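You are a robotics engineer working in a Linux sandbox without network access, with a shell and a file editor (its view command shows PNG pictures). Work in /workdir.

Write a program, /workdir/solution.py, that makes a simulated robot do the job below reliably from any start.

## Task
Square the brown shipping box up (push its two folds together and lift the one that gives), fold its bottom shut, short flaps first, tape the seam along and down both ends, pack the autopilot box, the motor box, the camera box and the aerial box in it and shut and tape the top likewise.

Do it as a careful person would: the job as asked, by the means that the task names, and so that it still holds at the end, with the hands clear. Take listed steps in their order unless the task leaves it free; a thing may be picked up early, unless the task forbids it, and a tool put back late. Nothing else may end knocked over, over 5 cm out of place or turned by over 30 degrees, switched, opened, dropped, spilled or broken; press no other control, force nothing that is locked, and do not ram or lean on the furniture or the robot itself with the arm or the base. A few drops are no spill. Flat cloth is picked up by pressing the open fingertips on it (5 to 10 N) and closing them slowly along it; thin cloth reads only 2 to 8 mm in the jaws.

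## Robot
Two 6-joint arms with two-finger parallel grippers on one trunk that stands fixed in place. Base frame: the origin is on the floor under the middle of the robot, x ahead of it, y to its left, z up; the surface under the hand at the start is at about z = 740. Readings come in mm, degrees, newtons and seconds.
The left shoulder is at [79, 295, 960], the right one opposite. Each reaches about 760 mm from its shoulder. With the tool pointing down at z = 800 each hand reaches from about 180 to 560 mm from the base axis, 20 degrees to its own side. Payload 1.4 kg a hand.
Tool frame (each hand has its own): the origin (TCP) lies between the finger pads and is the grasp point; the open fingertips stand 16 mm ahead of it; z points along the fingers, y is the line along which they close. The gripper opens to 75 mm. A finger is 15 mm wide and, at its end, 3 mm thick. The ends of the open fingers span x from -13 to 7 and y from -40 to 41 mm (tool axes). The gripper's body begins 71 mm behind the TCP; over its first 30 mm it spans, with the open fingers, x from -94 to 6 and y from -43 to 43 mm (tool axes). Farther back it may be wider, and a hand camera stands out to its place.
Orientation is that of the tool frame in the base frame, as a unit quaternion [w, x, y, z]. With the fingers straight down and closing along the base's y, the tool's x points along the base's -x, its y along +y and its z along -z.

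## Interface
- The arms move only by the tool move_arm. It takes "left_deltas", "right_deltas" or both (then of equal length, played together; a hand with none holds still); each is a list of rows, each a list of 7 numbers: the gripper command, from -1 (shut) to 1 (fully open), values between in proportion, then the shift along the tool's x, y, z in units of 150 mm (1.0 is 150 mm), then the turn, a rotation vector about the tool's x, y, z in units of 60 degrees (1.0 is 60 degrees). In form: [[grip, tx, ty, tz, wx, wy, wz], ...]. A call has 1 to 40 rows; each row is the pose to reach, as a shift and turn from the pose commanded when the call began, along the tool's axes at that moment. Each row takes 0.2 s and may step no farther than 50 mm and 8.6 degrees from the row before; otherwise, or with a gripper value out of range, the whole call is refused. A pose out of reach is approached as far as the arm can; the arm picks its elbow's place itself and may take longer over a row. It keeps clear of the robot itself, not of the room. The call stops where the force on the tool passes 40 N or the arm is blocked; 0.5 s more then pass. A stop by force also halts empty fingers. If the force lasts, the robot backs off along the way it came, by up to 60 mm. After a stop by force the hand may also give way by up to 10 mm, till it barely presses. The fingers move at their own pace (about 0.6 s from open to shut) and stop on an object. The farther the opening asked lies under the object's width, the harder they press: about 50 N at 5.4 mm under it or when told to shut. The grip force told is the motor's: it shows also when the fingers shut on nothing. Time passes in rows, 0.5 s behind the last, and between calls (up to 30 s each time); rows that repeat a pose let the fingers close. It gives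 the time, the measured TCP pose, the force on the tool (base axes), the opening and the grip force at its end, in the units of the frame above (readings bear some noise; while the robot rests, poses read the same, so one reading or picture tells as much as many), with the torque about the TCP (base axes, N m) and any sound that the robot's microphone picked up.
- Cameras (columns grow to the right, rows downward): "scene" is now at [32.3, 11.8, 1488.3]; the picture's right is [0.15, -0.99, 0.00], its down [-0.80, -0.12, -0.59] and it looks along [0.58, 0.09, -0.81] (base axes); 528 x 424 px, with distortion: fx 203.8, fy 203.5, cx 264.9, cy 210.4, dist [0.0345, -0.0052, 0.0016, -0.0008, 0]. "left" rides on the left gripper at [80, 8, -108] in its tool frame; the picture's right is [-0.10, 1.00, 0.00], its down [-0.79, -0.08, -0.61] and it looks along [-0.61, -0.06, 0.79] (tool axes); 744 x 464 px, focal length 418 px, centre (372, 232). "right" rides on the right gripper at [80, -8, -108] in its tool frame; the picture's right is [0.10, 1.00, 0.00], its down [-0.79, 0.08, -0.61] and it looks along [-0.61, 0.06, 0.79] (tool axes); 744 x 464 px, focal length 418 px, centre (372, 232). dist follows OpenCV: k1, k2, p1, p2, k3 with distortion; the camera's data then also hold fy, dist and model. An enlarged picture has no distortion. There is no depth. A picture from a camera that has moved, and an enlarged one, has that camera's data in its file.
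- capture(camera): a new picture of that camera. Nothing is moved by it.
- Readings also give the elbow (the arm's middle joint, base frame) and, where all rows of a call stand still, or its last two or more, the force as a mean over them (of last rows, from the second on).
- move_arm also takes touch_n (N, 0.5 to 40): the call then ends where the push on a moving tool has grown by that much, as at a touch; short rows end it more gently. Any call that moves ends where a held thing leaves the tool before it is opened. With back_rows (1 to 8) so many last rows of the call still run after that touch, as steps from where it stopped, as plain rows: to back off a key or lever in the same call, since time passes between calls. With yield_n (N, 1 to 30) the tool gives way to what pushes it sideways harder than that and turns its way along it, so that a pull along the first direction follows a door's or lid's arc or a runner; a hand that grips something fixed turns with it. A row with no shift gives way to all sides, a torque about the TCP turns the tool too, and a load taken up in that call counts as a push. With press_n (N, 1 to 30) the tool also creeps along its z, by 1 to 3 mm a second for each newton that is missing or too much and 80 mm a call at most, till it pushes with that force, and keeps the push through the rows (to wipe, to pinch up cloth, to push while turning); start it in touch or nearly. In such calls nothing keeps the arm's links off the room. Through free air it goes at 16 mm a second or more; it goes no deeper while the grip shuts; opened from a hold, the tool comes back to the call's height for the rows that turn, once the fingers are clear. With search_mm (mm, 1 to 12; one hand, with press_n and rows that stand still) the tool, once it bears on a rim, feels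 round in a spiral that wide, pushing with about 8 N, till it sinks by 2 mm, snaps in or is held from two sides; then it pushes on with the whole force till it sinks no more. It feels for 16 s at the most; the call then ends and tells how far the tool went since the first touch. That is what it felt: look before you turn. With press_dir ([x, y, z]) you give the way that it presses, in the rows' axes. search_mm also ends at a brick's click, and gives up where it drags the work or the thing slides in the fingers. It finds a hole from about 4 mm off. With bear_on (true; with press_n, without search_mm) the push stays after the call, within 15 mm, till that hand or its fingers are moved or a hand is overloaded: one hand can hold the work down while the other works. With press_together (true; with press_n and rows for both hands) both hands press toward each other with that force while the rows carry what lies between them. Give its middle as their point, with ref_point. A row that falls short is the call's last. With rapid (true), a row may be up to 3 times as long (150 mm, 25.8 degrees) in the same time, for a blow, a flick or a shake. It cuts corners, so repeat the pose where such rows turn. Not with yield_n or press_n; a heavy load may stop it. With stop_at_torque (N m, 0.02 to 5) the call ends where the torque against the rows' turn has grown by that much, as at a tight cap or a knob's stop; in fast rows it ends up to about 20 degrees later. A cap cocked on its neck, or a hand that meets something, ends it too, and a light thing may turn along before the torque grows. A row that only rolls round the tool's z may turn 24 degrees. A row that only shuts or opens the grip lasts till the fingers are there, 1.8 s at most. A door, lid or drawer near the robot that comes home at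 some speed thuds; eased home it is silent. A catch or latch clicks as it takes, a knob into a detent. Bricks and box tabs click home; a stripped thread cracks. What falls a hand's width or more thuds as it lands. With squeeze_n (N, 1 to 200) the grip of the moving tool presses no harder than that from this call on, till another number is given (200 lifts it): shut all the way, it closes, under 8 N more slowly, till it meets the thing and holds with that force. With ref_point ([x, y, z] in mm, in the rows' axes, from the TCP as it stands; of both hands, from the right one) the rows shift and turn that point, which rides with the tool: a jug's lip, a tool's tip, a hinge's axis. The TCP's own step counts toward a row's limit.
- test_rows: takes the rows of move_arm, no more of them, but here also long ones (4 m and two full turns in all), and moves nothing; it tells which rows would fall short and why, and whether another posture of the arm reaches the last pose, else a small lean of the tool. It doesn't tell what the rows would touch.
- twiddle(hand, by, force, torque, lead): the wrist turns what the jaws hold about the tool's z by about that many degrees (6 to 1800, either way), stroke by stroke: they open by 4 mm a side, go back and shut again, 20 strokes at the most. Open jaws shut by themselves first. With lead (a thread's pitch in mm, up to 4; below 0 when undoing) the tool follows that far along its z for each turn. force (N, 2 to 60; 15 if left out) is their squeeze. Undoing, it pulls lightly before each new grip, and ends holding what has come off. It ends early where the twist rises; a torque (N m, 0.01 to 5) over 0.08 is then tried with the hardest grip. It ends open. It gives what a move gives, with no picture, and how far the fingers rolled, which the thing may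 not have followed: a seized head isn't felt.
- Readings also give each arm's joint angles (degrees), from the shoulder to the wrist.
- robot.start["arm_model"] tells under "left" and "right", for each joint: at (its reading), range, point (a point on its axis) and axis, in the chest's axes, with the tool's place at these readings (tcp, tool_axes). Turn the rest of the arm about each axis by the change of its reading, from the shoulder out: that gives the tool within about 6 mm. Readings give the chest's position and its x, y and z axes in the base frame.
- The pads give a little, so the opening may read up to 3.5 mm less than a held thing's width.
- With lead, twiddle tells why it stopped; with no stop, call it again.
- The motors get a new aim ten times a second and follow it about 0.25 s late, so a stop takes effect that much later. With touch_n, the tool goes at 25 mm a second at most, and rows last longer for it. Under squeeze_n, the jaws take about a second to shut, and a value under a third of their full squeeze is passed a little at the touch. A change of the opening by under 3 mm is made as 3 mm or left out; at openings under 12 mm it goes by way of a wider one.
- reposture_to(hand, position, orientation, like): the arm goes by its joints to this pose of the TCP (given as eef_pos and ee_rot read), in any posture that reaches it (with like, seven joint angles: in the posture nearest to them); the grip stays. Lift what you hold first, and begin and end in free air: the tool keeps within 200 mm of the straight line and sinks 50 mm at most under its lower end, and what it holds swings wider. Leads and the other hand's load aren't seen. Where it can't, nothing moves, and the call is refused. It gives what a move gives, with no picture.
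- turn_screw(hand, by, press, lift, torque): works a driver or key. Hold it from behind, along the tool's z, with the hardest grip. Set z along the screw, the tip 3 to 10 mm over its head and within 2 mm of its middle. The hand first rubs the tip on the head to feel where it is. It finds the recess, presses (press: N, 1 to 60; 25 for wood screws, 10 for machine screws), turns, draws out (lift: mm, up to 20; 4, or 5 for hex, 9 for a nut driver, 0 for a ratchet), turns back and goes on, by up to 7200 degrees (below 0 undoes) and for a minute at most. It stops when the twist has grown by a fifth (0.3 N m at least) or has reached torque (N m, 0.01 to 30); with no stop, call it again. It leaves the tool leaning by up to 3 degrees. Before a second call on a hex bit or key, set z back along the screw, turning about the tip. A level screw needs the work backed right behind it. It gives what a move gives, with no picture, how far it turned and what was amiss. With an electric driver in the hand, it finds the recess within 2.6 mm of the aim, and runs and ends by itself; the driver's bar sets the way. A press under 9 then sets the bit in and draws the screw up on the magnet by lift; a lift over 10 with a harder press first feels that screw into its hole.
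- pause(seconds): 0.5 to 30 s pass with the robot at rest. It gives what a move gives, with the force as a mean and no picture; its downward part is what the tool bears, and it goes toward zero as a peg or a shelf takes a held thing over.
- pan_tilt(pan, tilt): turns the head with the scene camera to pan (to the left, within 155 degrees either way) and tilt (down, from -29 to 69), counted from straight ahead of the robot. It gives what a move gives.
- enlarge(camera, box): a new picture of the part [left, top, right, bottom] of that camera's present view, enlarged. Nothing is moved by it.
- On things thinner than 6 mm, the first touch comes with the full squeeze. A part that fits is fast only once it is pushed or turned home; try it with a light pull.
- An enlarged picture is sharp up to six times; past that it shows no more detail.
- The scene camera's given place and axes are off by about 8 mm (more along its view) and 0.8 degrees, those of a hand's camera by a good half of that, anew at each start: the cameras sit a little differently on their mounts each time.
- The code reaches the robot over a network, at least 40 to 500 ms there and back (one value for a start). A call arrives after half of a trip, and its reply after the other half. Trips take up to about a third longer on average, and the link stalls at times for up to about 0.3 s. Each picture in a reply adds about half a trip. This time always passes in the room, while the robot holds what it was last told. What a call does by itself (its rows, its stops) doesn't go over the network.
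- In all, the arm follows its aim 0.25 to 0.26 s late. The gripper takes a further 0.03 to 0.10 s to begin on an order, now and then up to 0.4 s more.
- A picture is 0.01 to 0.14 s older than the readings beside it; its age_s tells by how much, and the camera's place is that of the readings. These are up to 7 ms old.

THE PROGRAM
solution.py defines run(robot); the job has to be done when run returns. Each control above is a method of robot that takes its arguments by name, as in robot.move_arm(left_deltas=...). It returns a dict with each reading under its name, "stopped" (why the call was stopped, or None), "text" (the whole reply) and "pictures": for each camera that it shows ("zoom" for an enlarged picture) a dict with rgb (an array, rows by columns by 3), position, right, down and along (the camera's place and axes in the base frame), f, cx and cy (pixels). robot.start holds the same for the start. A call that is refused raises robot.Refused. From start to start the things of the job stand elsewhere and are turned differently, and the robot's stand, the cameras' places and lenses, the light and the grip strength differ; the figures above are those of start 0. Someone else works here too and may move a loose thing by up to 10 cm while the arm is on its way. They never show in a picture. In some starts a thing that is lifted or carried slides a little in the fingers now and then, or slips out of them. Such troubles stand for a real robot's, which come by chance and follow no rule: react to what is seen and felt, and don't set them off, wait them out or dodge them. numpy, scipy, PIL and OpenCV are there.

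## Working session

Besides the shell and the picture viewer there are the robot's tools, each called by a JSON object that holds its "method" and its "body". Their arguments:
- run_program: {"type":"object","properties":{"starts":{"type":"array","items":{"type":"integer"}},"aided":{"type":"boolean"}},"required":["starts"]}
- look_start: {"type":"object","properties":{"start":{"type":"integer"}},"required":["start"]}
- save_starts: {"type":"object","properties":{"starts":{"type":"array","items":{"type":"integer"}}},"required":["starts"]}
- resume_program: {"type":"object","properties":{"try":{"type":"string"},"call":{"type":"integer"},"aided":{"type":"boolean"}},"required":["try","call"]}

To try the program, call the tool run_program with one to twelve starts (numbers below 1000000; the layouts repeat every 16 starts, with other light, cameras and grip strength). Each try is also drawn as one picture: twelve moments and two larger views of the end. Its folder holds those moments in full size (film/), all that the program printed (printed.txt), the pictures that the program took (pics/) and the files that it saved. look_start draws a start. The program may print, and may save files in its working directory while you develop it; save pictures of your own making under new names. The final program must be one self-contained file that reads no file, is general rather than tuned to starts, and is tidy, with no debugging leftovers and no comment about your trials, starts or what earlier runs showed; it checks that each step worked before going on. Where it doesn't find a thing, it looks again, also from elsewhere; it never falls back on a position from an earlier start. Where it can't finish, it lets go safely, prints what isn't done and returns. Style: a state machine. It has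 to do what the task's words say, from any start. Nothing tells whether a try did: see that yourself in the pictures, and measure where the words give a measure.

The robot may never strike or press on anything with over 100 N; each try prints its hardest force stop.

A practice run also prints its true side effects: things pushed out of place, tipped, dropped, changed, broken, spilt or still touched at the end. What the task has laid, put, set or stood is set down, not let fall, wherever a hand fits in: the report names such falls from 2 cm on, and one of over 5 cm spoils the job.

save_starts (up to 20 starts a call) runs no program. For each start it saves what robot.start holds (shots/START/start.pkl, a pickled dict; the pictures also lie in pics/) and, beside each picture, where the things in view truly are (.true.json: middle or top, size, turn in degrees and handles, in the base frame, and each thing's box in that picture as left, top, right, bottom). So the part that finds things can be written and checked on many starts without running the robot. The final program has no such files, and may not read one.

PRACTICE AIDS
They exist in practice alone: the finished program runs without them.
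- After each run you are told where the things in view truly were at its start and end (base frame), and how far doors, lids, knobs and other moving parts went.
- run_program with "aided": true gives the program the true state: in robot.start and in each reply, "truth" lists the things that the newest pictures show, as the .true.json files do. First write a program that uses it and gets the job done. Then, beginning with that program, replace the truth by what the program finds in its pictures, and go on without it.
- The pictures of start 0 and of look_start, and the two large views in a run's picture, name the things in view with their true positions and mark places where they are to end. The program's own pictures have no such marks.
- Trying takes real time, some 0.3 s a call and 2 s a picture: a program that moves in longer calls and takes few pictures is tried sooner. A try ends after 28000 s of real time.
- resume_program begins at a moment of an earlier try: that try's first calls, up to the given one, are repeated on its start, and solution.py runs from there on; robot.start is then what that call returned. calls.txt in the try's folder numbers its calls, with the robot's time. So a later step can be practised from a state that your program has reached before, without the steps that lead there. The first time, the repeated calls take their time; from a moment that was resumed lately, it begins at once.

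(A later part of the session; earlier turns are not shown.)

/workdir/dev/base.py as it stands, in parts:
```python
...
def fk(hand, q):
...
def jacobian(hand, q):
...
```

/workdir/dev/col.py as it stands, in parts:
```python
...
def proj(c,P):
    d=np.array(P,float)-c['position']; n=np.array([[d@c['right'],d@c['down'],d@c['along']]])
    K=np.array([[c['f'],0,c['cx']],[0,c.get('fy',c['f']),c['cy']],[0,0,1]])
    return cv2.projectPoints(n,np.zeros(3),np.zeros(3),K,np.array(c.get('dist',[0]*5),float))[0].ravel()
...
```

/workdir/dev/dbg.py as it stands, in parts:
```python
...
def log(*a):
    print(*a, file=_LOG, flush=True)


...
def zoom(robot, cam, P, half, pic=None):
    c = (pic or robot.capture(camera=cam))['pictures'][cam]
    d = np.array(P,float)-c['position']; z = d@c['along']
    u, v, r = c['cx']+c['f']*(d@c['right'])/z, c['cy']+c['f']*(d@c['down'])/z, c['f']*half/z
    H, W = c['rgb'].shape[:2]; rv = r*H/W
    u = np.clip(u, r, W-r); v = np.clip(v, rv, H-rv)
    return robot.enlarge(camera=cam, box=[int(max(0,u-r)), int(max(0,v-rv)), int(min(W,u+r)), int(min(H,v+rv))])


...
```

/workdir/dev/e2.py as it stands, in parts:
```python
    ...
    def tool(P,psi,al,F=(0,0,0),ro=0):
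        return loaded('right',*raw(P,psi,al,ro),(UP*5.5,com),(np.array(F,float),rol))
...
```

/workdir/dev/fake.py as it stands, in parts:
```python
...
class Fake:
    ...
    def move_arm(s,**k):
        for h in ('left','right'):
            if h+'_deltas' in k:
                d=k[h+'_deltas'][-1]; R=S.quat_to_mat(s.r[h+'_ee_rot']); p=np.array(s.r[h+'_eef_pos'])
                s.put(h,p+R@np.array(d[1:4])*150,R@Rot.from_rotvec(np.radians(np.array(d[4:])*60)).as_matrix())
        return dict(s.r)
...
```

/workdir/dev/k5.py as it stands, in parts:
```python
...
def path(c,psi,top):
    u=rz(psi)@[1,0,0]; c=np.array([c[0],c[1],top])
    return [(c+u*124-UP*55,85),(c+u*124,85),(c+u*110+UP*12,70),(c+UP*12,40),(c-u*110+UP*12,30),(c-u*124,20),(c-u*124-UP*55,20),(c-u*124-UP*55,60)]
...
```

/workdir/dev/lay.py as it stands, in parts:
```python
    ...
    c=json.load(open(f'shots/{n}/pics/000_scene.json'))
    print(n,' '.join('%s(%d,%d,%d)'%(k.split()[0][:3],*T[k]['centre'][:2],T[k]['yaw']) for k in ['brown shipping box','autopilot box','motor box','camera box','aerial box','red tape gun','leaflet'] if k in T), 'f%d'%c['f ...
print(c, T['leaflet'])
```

```bash
mkdir -p /workdir/src; cd /workdir; cat > src/a_arm.py <<'E'
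"""Squares up a flat shipping box, shuts and tapes its bottom, packs four small boxes and shuts and tapes its top."""
import cv2
import numpy as np
from scipy.optimize import least_squares
from scipy.spatial.transform import Rotation as Rot


class Trouble(Exception):
    """A step cannot be done as planned."""


# ---------------------------------------------------------------- geometry (mm, degrees, newtons)

UP = np.array([0.0, 0.0, 1.0])


def vec(*values):
    return np.array(values, float)


def unit(v):
    return np.asarray(v, float) / np.linalg.norm(v)


def sin(deg):
    return np.sin(np.radians(deg))


def cos(deg):
    return np.cos(np.radians(deg))


def rx(deg):
    return vec([1, 0, 0], [0, cos(deg), -sin(deg)], [0, sin(deg), cos(deg)])


def ry(deg):
    return vec([cos(deg), 0, sin(deg)], [0, 1, 0], [-sin(deg), 0, cos(deg)])


def rz(deg):
    return vec([cos(deg), -sin(deg), 0], [sin(deg), cos(deg), 0], [0, 0, 1])


def bearing(v):
    return np.degrees(np.arctan2(v[1], v[0]))


def wrap(deg, period=360):
    return (deg + period / 2) % period - period / 2


def corners(xs, ys, zs):
    return np.array([(x, y, z) for x in xs for y in ys for z in zs], float)


TABLE = 740.0
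DOWN = np.diag([-1.0, 1.0, -1.0])


class Place:
    """Where a thing stands on the table and how it is turned."""

    def __init__(self, x, y, yaw):
        self.x, self.y, self.yaw = x, y, yaw
        self.p, self.R = vec(x, y, TABLE), rz(yaw)

    def at(self, *point):
        return self.p + self.R @ point

    def all(self, points):
        return self.p + points @ self.R.T

    def local(self, points):
        return (points - self.p) @ self.R

    def moved(self, u, v, turn=0.0):
        return Place(*self.at(u, v, 0)[:2], self.yaw + turn)

    def toward(self, other, share):
        return Place(*(self.p + (other.p - self.p) * share)[:2], self.yaw + wrap(other.yaw - self.yaw) * share)

    def near(self, other, mm, deg):
        return np.linalg.norm(self.p - other.p) < mm and abs(wrap(self.yaw - other.yaw)) < deg


# ---------------------------------------------------------------- the arms

LEFT, RIGHT = 1, -1
LIMITS = vec([-148, 173], [-88, 118], [2, 175], [-88, 88], [2, 178], [-118, 118])
STIFFNESS = vec(80, 80, 80, 10, 10, 10)
FRICTION = vec(0.23, 0.55, 0.38, 0.28, 0.32, 0.28)
FLANGE = vec([0, 0, 1], [0, 1, 0], [-1, 0, 0])
WRIST_TO_TCP = vec(44, 0, 166.3)
TIP = vec(0, 0, 16)
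LENS = vec(80, 0, -108)


def arm_base(side):
    return vec(60, 300 * side, 960)


def forward(side, q):
    """The tool's position and axes at these joint angles, and the points and axes of the six joints."""
    R0 = rz(-side * q[0])
    shoulder = arm_base(side) + R0 @ [20, 0, 0]
    elbow = shoulder + R0 @ ry(q[1]) @ [0, 0, 264]
    wrist = elbow + R0 @ ry(q[1] + q[2] - 90) @ [245, 0, 60]
    R3 = R0 @ ry(q[1] + q[2] + q[3] - 90)
    swivel = wrist + R3 @ [74, 0, 0]
    R = R3 @ rz(side * (q[4] - 90)) @ rx(-side * q[5]) @ FLANGE
    points = np.array([arm_base(side), shoulder, elbow, wrist, swivel, swivel])
    axes = np.array([-side * UP, R0[:, 1], R0[:, 1], R0[:, 1], side * R3[:, 2], -side * R[:, 2]])
    return swivel + R @ WRIST_TO_TCP, R, points, axes


def inverse(side, p, R):
    """The joint angles for a pose, and how many degrees they keep from their limits (below 0: out of reach)."""
    w = p - R @ WRIST_TO_TCP - arm_base(side)
    L = rz(-bearing(w)) @ R @ FLANGE.T
    swivel = np.degrees(np.arcsin(np.clip(L[1, 0], -1, 1)))
    pitch = wrap(bearing((L[0, 0], -L[2, 0])) - 60) + 60
    M = rz(-swivel) @ ry(-pitch) @ L
    out, up = np.hypot(w[0], w[1]) - 20 - 74 * cos(pitch), w[2] + 74 * sin(pitch)
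    a, b, span = 264.0, np.hypot(245, 60), np.hypot(out, up)
    d = np.clip(span, 15.0, a + b - 0.01)
    bend = 180 - np.degrees(np.arccos((a * a + b * b - d * d) / (2 * a * b)))
    q2 = bearing((up, out)) - np.degrees(np.arccos((a * a + d * d - b * b) / (2 * a * d)))
    q3 = bend + bearing((245, 60))
    q = vec(-side * bearing(w), q2, q3, pitch - q2 - q3 + 90, 90 + side * swivel, -side * bearing(M[1:, 1]))
    return q, min(np.min(np.minimum(q - LIMITS[:, 0], LIMITS[:, 1] - q)), bend - 10 - max(0.0, span - d))


def leeway(side, p, R):
    """The margin of a pose to the joints' limits and to the plate that carries the arms (below 0: unusable)."""
    q, margin = inverse(side, p, R)
    joints = forward(side, q)[2]
    parts = [(p + R @ LENS, 32), (joints[3], 42), (joints[4], 42)]
    return min(margin, *(np.hypot(max(c[0] - 165, 0), max(c[2] - 835, 0)) - r for c, r in parts))


class Aim:
    """A pose of a hand, its grip command, and the push that it gives there at a point of the tool."""

    def __init__(self, p=None, R=None, grip=None, push=(0, 0, 0), at=TIP):
        self.p, self.R, self.grip, self.push, self.at = p, R, grip, vec(*push), at

    def after(self, last):
        p, R, grip = (b if a is None else a for a, b in zip((self.p, self.R, self.grip), (last.p, last.R, last.grip)))
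        return Aim(p, R, grip, self.push, self.at)

    def point(self):
        return self.p + self.R @ self.at

    def shifted(self, by, grip=None, push=(0, 0, 0)):
        return Aim(self.p + by, self.R, self.grip if grip is None else grip, push, self.at)

    def back(self, mm, grip=None):
        return self.shifted(-mm * self.R[:, 2], grip)

    def wrench(self):
        return np.r_[self.push, np.cross(self.R @ self.at / 1000, self.push)]


SHUT = -1.0


def gap(mm):
    """The grip command for an opening."""
    return min(mm / 37.5 - 1, 1.0)


def point_aim(point, R, grip=SHUT, push=(0, 0, 0), at=TIP):
    return Aim(point - R @ at, R, grip, push, at)


class Hand:
    """What a hand reads, and what it is told. Its aims are true places: `offset` is how far off its readings are."""

    def __init__(self, name, side, reply):
        self.name, self.side = name, side
        self.offset, self.weight, self.weight_at = np.zeros(3), 0.0, np.zeros(3)
        self.read(reply)
        self.rest(gap(self.width))

    def read(self, reply):
        w, x, y, z = reply[self.name + '_ee_rot']
        self.rot = Rot.from_quat([x, y, z, w]).as_matrix()
        self.reading = vec(*reply[self.name + '_eef_pos'])
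        self.q = np.delete(vec(*reply[self.name + '_joint angles']), 2)
        self.width = reply[self.name + '_grip_width']

    def rest(self, grip):
        self.sent, self.aim = (self.reading, self.rot), Aim(self.point(np.zeros(3)), self.rot, grip)
        self.lead, self.bias = np.zeros(6), np.zeros(6)

    def point(self, at=TIP):
        return self.reading + self.offset + self.rot @ at

    def error(self):
        return self.point(self.aim.at) - self.aim.point()

    def joints(self, p, R):
        return inverse(self.side, p - self.offset, R)[0]

    def leeway(self, *aims):
        return min(leeway(self.side, aim.p - self.offset, aim.R) for aim in aims)

    def way(self, start, end, swing=False):
        """The pose at each share of a leg: on a straight line, or with the joints turning evenly."""
        if swing:
            q0, q1 = self.joints(start.p, start.R), self.joints(end.p, end.R)

            def swung(share):
                p, R = forward(self.side, q0 + (q1 - q0) * share)[:2]
                return p + self.offset, R
            return swung
        turn = Rot.from_matrix(start.R.T @ end.R).as_rotvec()
        a, b = start.p + start.R @ end.at, end.point()

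        def straight(share):
            R = start.R @ Rot.from_rotvec(turn * share).as_matrix()
            return a + (b - a) * share - R @ end.at, R
        return straight

    def command(self, q, wrench):
        """The pose to ask for so that the soft joints come to rest at q while giving this wrench."""
        p, R, points, axes = forward(self.side, q)
        force = wrench[:3] + UP * self.weight
        torque = wrench[3:] + np.cross(R @ self.weight_at / 1000, UP) * self.weight
        load = np.sum(axes * (torque + np.cross((p - points) / 1000, force)), axis=1)
        asked = np.clip(q + np.degrees(load / STIFFNESS) + self.lead + self.bias, LIMITS[:, 0] + 0.3, LIMITS[:, 1] - 0.3)
        asked[2] = max(asked[2], 20.0)
        return forward(self.side, asked)[:2]

    def correct(self, gain=0.8, most=6.0):
        """Adds what the hand still lacks of its aim to its command, up to a push of about `most` newtons."""
        bias = self.bias + gain * (self.joints(self.aim.p, self.aim.R) - inverse(self.side, self.reading, self.rot)[0])
        self.bias = bias / max(1.0, np.max(np.abs(bias) / (most * vec(0.3, 0.3, 0.3, 1.2, 1.0, 0.6))))


def rows_needed(poses, step):
    """How many rows a list of evenly spaced poses takes."""
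    pace = max(max(np.linalg.norm(b[0] - a[0]) / step, np.degrees(Rot.from_matrix(a[1].T @ b[1]).magnitude()) / 7.5)
               for a, b in zip(poses, poses[1:]))
    return max(1, int(np.ceil((len(poses) - 1) * pace)))


class Leg:
    """A stretch of motion: aims by hand, its least number of rows, its longest step, and whether the joints swing."""

    def __init__(self, aims, rows=1, step=40.0, swing=False):
        self.aims, self.rows, self.step, self.swing = aims, rows, step, swing


class Rig:
    """Moves the two soft arms, feeding forward the forces, loads and joint friction that would bend them off."""

    def __init__(self, robot):
        self.robot, self.heard = robot, ''
        self.hands = Hand('left', LEFT, robot.start), Hand('right', RIGHT, robot.start)

    def go(self, *legs):
        """Plays legs (a bare dict of aims is a plain leg). Tells whether they ran without a stop."""
        legs = [leg if isinstance(leg, Leg) else Leg(leg) for leg in legs]
        used = [h for h in self.hands if any(h in leg.aims for leg in legs)]
        now, plan = {h: h.aim for h in used}, {h: [] for h in used}
        for leg in legs:
            to = {h: leg.aims[h].after(now[h]) if h in leg.aims else now[h] for h in used}
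            ways = {h: h.way(now[h], to[h], leg.swing) for h in used}
            n = max([leg.rows] + [int(np.linalg.norm(to[h].push - now[h].push) / 4 + 0.99) for h in used] +
                    [rows_needed([way(s) for s in np.linspace(0, 1, 9)], leg.step) for way in ways.values()])
            for h in used:
                least = min(h.leeway(now[h]), 0.0) - 0.5
                for s in np.arange(1, n + 1) / n:
                    p, R = ways[h](s)
                    if h.leeway(Aim(p, R)) < least:
                        raise Trouble('the %s hand cannot reach %s' % (h.name, np.round(p)))
                    wrench = now[h].wrench() * (1 - s) + to[h].wrench() * s
                    plan[h].append((h.joints(p, R), wrench, to[h].grip, leg.swing and h in leg.aims))
            now = to
        rows = {h: self.commands(h, plan[h]) for h in used}
        for h in used:
            h.aim = now[h]
        return self.send(rows)

    @staticmethod
    def commands(h, plan):
        rows, last = [], h.joints(h.aim.p, h.aim.R)
        for q, wrench, grip, afresh in plan:
            h.lead, last = np.clip(h.lead + q - last, -FRICTION, FRICTION), q
            h.bias = h.bias * (0.6 if afresh else 1.0)
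            rows.append(h.command(q, wrench) + (grip,))
        return rows

    def send(self, rows):
        """Sends rows, parting those that step too far. After a stop the hands aim where they are."""
        fine, last, self.heard = [], {h: h.sent for h in rows}, ''
        for row in zip(*rows.values()):
            row = dict(zip(rows, row))
            n = max(rows_needed([last[h], row[h]], 46.0) for h in rows)
            ways = {h: h.way(Aim(*last[h]), Aim(*row[h][:2], at=np.zeros(3))) for h in rows}
            fine += [{h: ways[h](k / n) + row[h][2:] for h in rows} for k in range(1, n + 1)]
            last = {h: row[h][:2] for h in rows}
        for i in range(0, len(fine), 40):
            part, deltas = fine[i:i + 40], {}
            for h in rows:
                p0, R0 = h.sent
                deltas[h.name + '_deltas'] = [
                    np.r_[grip, R0.T @ (p - p0) / 150, np.degrees(Rot.from_matrix(R0.T @ R).as_rotvec()) / 60].tolist()
                    for p, R, grip in (row[h] for row in part)]
            reply = self.note(self.robot.move_arm(**deltas))
            for h in rows:
                h.sent = part[-1][h][:2]
                if reply['stopped']:
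                    h.rest(part[0][h][2])
            if reply['stopped']:
                return False
        return True

    def note(self, reply):
        for h in self.hands:
            h.read(reply)
        self.heard += ' '.join(line for line in reply['text'].splitlines() if line.startswith('heard'))
        return reply

    def wait(self, seconds):
        self.note(self.robot.pause(seconds=seconds))

    def settle(self, *hands, within=2.0, tries=3):
        """Brings free hands onto their aims."""
        for _ in range(tries):
            off = [h for h in hands if np.linalg.norm(h.error()) > within]
            for h in off:
                h.correct()
            if off:
                self.go({h: h.aim for h in off})
E
cat > src/b_eye.py <<'E'


# ---------------------------------------------------------------- the things of the job

LENGTH, WIDTH, WALL, FLAP, CARD = 220.0, 150.0, 101.0, 76.0, 3.5
ITEMS = {'autopilot': ('blue', (95, 54, 30)), 'motor': ('red', (55, 50, 40)),
         'camera': ('yellow', (65, 45, 35)), 'aerial': ('green', (85, 36, 30))}
ROLL, HANDLE, ROLLER = vec(37, 8, 0), vec(-45, -17, 0), vec(142, -51, 0)
GUN_MIDDLE = 29.0


def tube(place, shear):
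    """The box lying on its front wall, whose middle is the place, with its end walls raised by `shear` degrees."""
    lean, half = WIDTH * cos(shear), WALL / 2 + FLAP
    high = WIDTH * sin(shear) + 2 * CARD
    return [place.all(np.r_[corners((-112, 112), (-half, half), (0,)),
                            corners((lean - 112, lean + 112), (-half, half), (high,))])]


def carton(place, rim, short, long):
    """The box standing with its rim at this height and its upper flaps turned in by these angles."""
    u, v = LENGTH / 2 + CARD, WIDTH / 2 + CARD
    solids = [corners((-u, u), (-v, v), (0, rim))]
    for s in (1, -1):
        solids.append(np.r_[corners((s * u,), (7 - v, v - 7), (rim - CARD,)),
                            corners((s * (u - FLAP * sin(short)),), (7 - v, v - 7), (rim - CARD + FLAP * cos(short),))])
        solids.append(np.r_[corners((4 - u, u - 4), (s * v,), (rim,)),
                            corners((4 - u, u - 4), (s * (v - FLAP * sin(long)),), (rim + FLAP * cos(long),))])
    return [place.all(solid) for solid in solids]


def cuboid(place, size):
    return [place.all(corners((-size[0] / 2, size[0] / 2), (-size[1] / 2, size[1] / 2), (0, size[2])))]


def gun(place):
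    roll = [ROLL + (54.5 * cos(a), 54.5 * sin(a), z) for a in range(0, 360, 20) for z in (5, 53)]
    return [place.all(np.array(roll)), place.all(corners((-153, -23), (-28, -6), (4, 36)))]


# ---------------------------------------------------------------- pictures

def tints(rgb):
    """Redness, yellowness and lightness of each pixel, as logarithms."""
    logs = np.log(cv2.GaussianBlur(np.asarray(rgb, np.float32), (0, 0), 0.8) + 6)
    return np.dstack([logs[..., 0] - logs[..., 1], logs[..., 1] - logs[..., 2], logs.mean(axis=2)])


def table_tint(rgb):
    """The commonest beige of a picture."""
    pixels = tints(rgb)[::3, ::3].reshape(-1, 3)
    tint = vec(0.09, 0.19, 5.0)
    for radius in (0.09, 0.07, 0.05, 0.05):
        alike = (np.linalg.norm(pixels[:, :2] - tint[:2], axis=1) < radius) & (pixels[:, 2] > 4.2)
        if alike.sum() > 200:
            tint = np.median(pixels[alike], axis=0)
    return tint


class View:
    """An undistorted picture with its camera's place, and its pixels sorted by colour."""

    def __init__(self, picture, table, shift=(0, 0, 0), twist=np.eye(3)):
        self.origin = vec(*picture['position']) + shift
        self.axes = twist @ np.column_stack([picture['right'], picture['down'], picture['along']])
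        self.f, self.centre = picture['f'], vec(picture['cx'], picture['cy'])
        red, yellow, self.light = np.moveaxis(tints(picture['rgb']) - table, 2, 0)
        self.warmth, self.hidden = red + yellow, np.zeros(red.shape, bool)
        self.colour = {'blue': yellow < -0.45, 'green': (red < -0.35) & (yellow > -0.45),
                       'red': (red > 0.4) & (yellow < 0.2), 'yellow': (yellow > 0.55) & (red < 0.19),
                       'orange': (yellow > 0.38) & (red > 0.19),
                       'brown': (self.warmth > 0.14) & (red > 0.04) & (red < 0.4) & (yellow > 0.02) & (yellow < 0.38),
                       'beige': (np.hypot(red, yellow) < 0.1) & (self.light > -0.7)}
        self.colour['dark'] = (self.light < -0.6) & (np.abs(self.warmth + 0.15) < 0.25)

    def pixels(self, points):
        seen = (points - self.origin) @ self.axes
        return self.centre + self.f * seen[..., :2] / np.maximum(seen[..., 2:], 20.0)

    def on_level(self, pixel, z):
        ray = self.axes @ np.r_[(pixel - self.centre) / self.f, 1]
        return self.origin + ray * (z - self.origin[2]) / ray[2]

    def scale(self, point):
        """Pixels to a millimetre at a point."""
        return self.f / max((point - self.origin) @ self.axes[:, 2], 20.0)

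    def sample(self, image, points):
        where = self.pixels(points).astype(np.float32)
        return cv2.remap(image.astype(np.float32), where[..., 0], where[..., 1], cv2.INTER_LINEAR)

    def cover(self, solids):
        mask = np.zeros(self.light.shape, np.uint8)
        for solid in solids:
            cv2.fillConvexPoly(mask, cv2.convexHull(np.int32(self.pixels(solid) * 16)), 1, shift=4)
        return mask

    def hide_arms(self, hands):
        mask = self.hidden.astype(np.uint8)
        for h in hands:
            joints = forward(h.side, h.q)[2][1:5]
            for a, b, radius in zip(joints, joints[1:], (62, 56, 45)):
                ends = [tuple(int(v) for v in self.pixels(p)) for p in (a, b)]
                cv2.line(mask, *ends, 1, int(2 * radius * max(self.scale(a), self.scale(b))))
        self.hidden = mask > 0

    def votes(self, *colours, neutral=('dark',)):
        """+1 where a pixel has one of the colours, 0 where it tells nothing, else -1."""
        inside = np.any([self.colour[c] for c in colours], axis=0)
        unknown = np.any([self.colour[c] for c in neutral], axis=0)
        return (np.where(inside, 1.0, np.where(unknown, 0.0, -1.0)) * ~self.hidden).astype(np.float32)

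    def card_votes(self):
        return self.votes('brown', 'orange', neutral=('dark', 'blue', 'green', 'red', 'yellow'))

    def item_votes(self, colour):
        other = [self.colour[c] for c in ('blue', 'green', 'red', 'yellow', 'beige') if c != colour]
        votes = np.where(self.colour[colour], 1.0, np.where(self.warmth < -0.13, 0.7, -0.3))
        votes = np.where(np.any(other, axis=0), -1.0, np.where(self.colour['dark'], 0.0, votes))
        return (votes * ~self.hidden).astype(np.float32)

    def fit(self, votes, shape, guess, steps):
        """The numbers for which the outline of shape(*numbers) takes in the most votes, by a pattern search."""
        def score(numbers):
            mask = self.cover(shape(*numbers))
            return cv2.mean(votes, mask)[0] * cv2.countNonZero(mask)

        best = vec(*guess)
        top, moves = score(best), np.diag(vec(*steps))
        moves = list(moves) + [a + s * b for i, a in enumerate(moves) for b in moves[:i] for s in (1, -1)]
        for size in (1, 0.5, 0.25, 0.12, 0.06):
            for _ in range(15):
                before = top
                for trial in (s * size * move for move in moves for s in (1, -1)):
                    value = score(best + trial)
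                    if value > top:
                        best, top = best + trial, value
                if top == before:
                    break
        return best, top

    def agreement(self, votes, solids):
        """How well an outline suits the votes, from 0 to 1: full inside, empty just outside, and mostly in sight."""
        inside = self.cover(solids)
        rim = int(2 * max(3, 8 * self.scale(solids[0].mean(axis=0))) + 1)
        around = cv2.dilate(inside, np.ones((rim, rim), np.uint8)) > inside
        inner = (inside > 0) & ~(cv2.erode(inside, np.ones((rim, rim), np.uint8)) > 0)
        good = np.sum(votes[inner] > 0) + np.sum(votes[around] < 0)
        bad = np.sum(votes[inner] < -0.5) + np.sum(votes[around] > 0)
        return good / max(good + bad, 0.4 * (inner.sum() + around.sum()), 1)

    def blobs(self, colour, z, least):
        """The middles, at height z, of the patches of a colour that are over `least` mm2, largest first."""
        mask = cv2.morphologyEx((self.colour[colour] & ~self.hidden).astype(np.uint8), cv2.MORPH_CLOSE, np.ones((3, 3)))
        _, _, stats, middles = cv2.connectedComponentsWithStats(mask)
        points = [self.on_level(m, z) for m in middles[1:]]
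        found = [(area / self.scale(p) ** 2, p) for area, p in zip(stats[1:, cv2.CC_STAT_AREA], points)]
        return [p for area, p in sorted(found, key=lambda f: -f[0]) if area > least and 150 < p[0] < 900 and abs(p[1]) < 850]

    def fingertip(self, hand):
        """The pixel where the shut fingers of a hand end, or None."""
        tip, along = hand.point(), hand.rot[:, 2]
        guess, scale = self.pixels(tip), self.scale(tip)
        ahead = unit(self.pixels(tip + along) - guess)
        grey = ((self.light < -0.45) & (self.warmth < 0.0) & (self.warmth > -0.5)).astype(np.uint8)
        labels = cv2.connectedComponents(cv2.morphologyEx(grey, cv2.MORPH_OPEN, np.ones((2, 2))))[1]
        root = labels[self.cover([hand.point(np.zeros(3)) + corners((-40, 0), (-12, 12), (-70, -45)) @ hand.rot.T]) > 0]
        if not root.any():
            return None
        spots = np.argwhere(labels == np.bincount(root[root > 0]).argmax())[:, ::-1] - 0.5
        spots = spots[np.linalg.norm(spots - guess, axis=1) < 60 * scale]
        if len(spots) < 50:
            return None
        reach = spots @ ahead
        end = spots[reach > reach.max() - 2.0 * scale]
        return end.mean(axis=0) + ahead * scale if np.ptp(end @ (ahead[1], -ahead[0])) < 20 * scale else None


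class Eye:
    """Takes pictures, and corrects the scene camera's place by where it has seen the fingertips."""

    def __init__(self, robot, hands):
        self.robot, self.hands = robot, hands
        self.shift, self.twist, self.tints, self.whole = np.zeros(3), np.eye(3), {}, None

    def turn(self, pan, tilt):
        self.robot.pan_tilt(pan=pan, tilt=tilt)
        picture = self.robot.capture(camera='scene')['pictures']['scene']
        self.tints['scene'] = table_tint(picture['rgb'])
        self.whole = View(picture, self.tints['scene'])

    def look(self, points, margin):
        """An enlarged scene picture that holds these points."""
        spots = self.whole.pixels(np.atleast_2d(points))
        size = vec(*self.whole.light.shape[::-1])
        room = margin * self.whole.scale(np.atleast_2d(points).mean(axis=0))
        half = size * min(np.max((np.ptp(spots, axis=0) / 2 + room) / size), 0.5)
        middle = np.clip((spots.min(axis=0) + spots.max(axis=0)) / 2, half, size - half)
        reply = self.robot.enlarge(camera='scene', box=[int(v) for v in np.r_[middle - half, middle + half]])
        view = View(reply['pictures']['zoom'], self.tints['scene'], self.shift, self.twist)
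        view.hide_arms(self.hands)
        return view

    def from_hand(self, hand):
        picture = self.robot.capture(camera=hand.name)['pictures'][hand.name]
        return View(picture, self.tints.setdefault(hand.name, table_tint(picture['rgb'])), hand.offset)

    def calibrate(self, sightings):
        """Fits the camera's place and the hands' offsets to sightings (view, hand, read fingertip, pixel)."""
        def misses(x):
            twist = Rot.from_rotvec(np.radians(x[3:6])).as_matrix()
            errors = [x / np.repeat([6.0, 0.55, 2.5, 2.5], 3)]
            for view, hand, tip, pixel in sightings:
                seen = (tip + x[6:].reshape(2, 3)[self.hands.index(hand)] - view.origin - x[:3]) @ twist @ view.axes
                errors.append((seen[:2] - (pixel - view.centre) * seen[2] / view.f) / 3.0)
            return np.concatenate(errors)

        x = least_squares(misses, np.zeros(12), loss='soft_l1', f_scale=2.0).x
        self.shift, self.twist = x[:3], Rot.from_rotvec(np.radians(x[3:6])).as_matrix()
        for hand, offset in zip(self.hands, x[6:].reshape(2, 3)):
            hand.offset = offset
            hand.aim = hand.aim.shifted(offset)
E
cat > dev/v1.py <<'E'
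import sys,json,time,glob
exec(open('src/a_arm.py').read()+open('src/b_eye.py').read())
np.set_printoptions(precision=1,suppress=True,linewidth=200)
sys.path.insert(0,'dev'); import base
q=np.array([10,20,100,-10,70,30.])
for s,n in ((1,'left'),(-1,'right')):
    p,R,pts,ax=forward(s,q); p2,R2,_=base.fk(n,q); J=base.jacobian(n,q)
    print(abs(p-p2).max(),abs(R-R2).max(),inverse(s,p,R),abs(J[3:].T-ax).max(),abs(J[:3].T-np.cross(ax,(p-pts)/1000)).max())
def load(f):
    c=json.load(open(f[:-4]+'.json')); c['rgb']=cv2.imread(f)[:,:,::-1]; return c
tb=table_tint(load('shots/3/pics/000_scene.png')['rgb']); print(tb)
ims=[]
def test(f,shape,guess,steps):
    c=load(f); v=View(c,tb); votes=v.card_votes(); t=time.time()
    x,s=v.fit(votes,shape,guess,steps); print(f,x,round(v.agreement(votes,shape(*x)),2),round(time.time()-t,2))
    im=np.ascontiguousarray(c['rgb'][:,:,::-1]); m=v.cover(shape(*x)); cv2.drawContours(im,cv2.findContours(m,0,1)[0],-1,(255,0,0),1)
    ims.append(np.vstack([cv2.resize(im,(400,320)),cv2.resize(cv2.cvtColor(np.uint8(votes*127+127),cv2.COLOR_GRAY2BGR),(400,320))]))
P=lambda r,i: sorted(glob.glob(f'runs/{r}_start3/pics/*zoom.png'))[i]
test(P('029',0),lambda x,y,a:tube(Place(x,y,a),2),(440,-100,-80),(16,16,6))
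test(P('029',-1),lambda x,y,a,s:tube(Place(x,y,a),s),(440,-100,-80,60),(16,16,6,8))
test(P('035',-1),lambda x,y,a:carton(Place(x,y,a),177,0,0),(400,-30,-90),(16,16,6))
test(P('051',-1),lambda x,y,a:carton(Place(x,y,a),177,90,90),(430,-30,-40),(16,16,6))
cv2.imwrite('mont.png',np.hstack(ims))
E
python3 dev/v1.py; head -2 runs/029_start3/log.txt | tail -1; tail -1 runs/029_start3/log.txt; tail -1 runs/035_start3/log.txt
```

```text
2.2737367544323206e-13 1.1102230246251565e-16 (array([ 10.,  20., 100., -10.,  70.,  30.]), np.float64(68.0)) 6.044054146059352e-13 4.5983897144857844e-05
2.2737367544323206e-13 1.1102230246251565e-16 (array([ 10.,  20., 100., -10.,  70.,  30.]), np.float64(68.0)) 6.044054146059352e-13 4.5983897144857844e-05
[0.1 0.2 5.2]
runs/029_start3/pics/004_zoom.png [ 452.  -118.9  -90.9] 0.83 0.03
runs/029_start3/pics/048_zoom.png [ 461.1 -151.7  -89.4  108.4] 0.79 0.07
runs/035_start3/pics/079_zoom.png [442.1 -37.  -83.3] 0.82 0.04
runs/051_start3/pics/233_zoom.png [447.1 -52.1 -28.4] 0.83 0.05
dragged t=6.5 | L [458 -42 801] e[ -3  3 -12] dq[-0 1 0 0 -0 -0] F[ 0 0 -2] w0 | R [ 459 -312 810] e[-2 2 -6] dq[-0 1 -0 0 -1 0] F[-0 0 -0] w0
   B[455.0, -103.0, 742.0] y-89.0 t0; back wall=90.6 left wall=89.4 right wall=89.4 
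   B[367.0, -46.0, 866.0] y-83.0 t90; back wall=93.4 front_t=1.2 left wall=86.6 left_b=-1.5 right wall=86.6 right_b=-1.4 
```

View /workdir/mont.png

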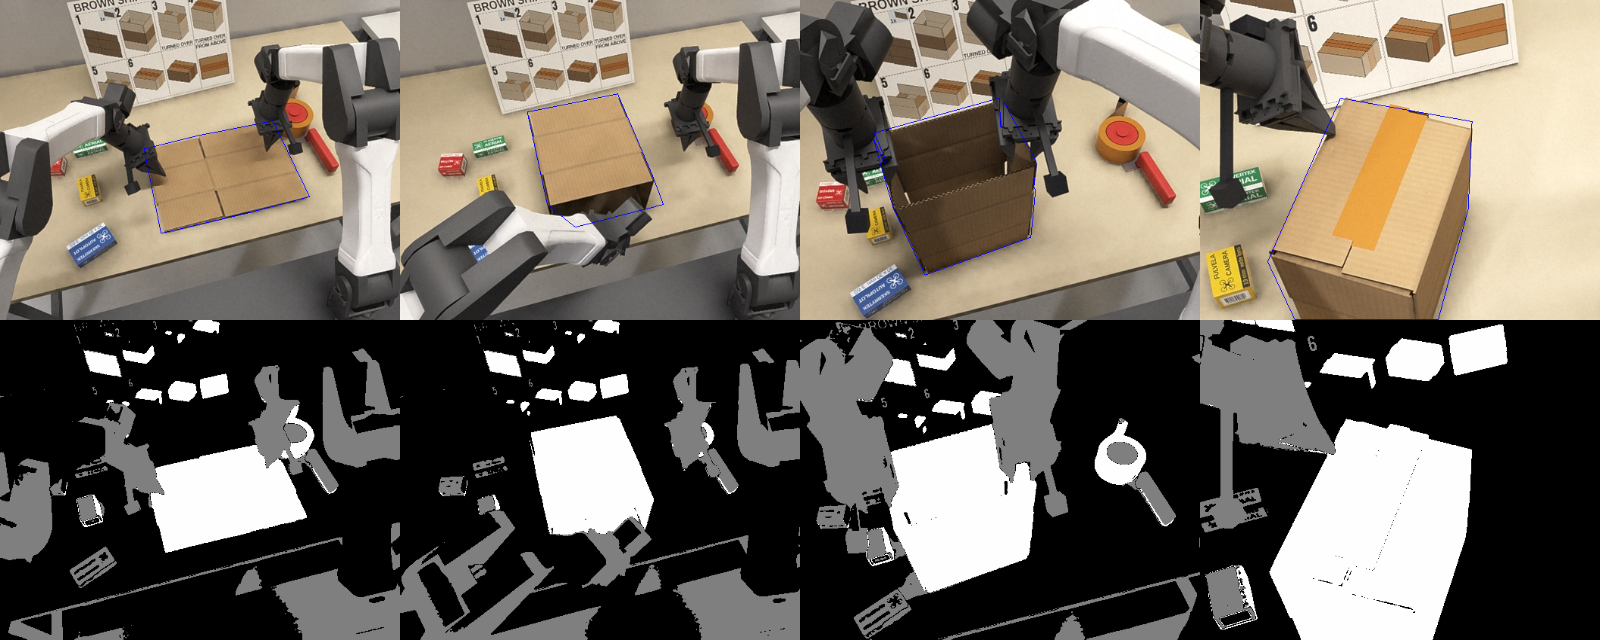

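```bash
cd /workdir; ls; ls src dev
```

```text
__pycache__
dev
mont.png
pics
runs
shots
solution.py
src
start0
dev:
base.py
cam.py
col.py
dbg.py
dbg_old.py
e1.py
e10.py
e11.py
e12.py
e13.py
e14.py
e15.py
e16.py
e17.py
e18.py
e2.py
e20.py
e21.py
e22.py
e3.py
e4.py
e5.py
e6.py
e7.py
e8.py
e9.py
fake.py
fit1.py
fit2.py
k1.py
k2.py
k3.py
k4.py
k5.py
kin0.py
kp.py
last.sh
lay.py
lg.sh
mk.sh
mont.py
rig.py
rig_old.py
sk.py
t1.py
v1.py

src:
a_arm.py
b_eye.py
```

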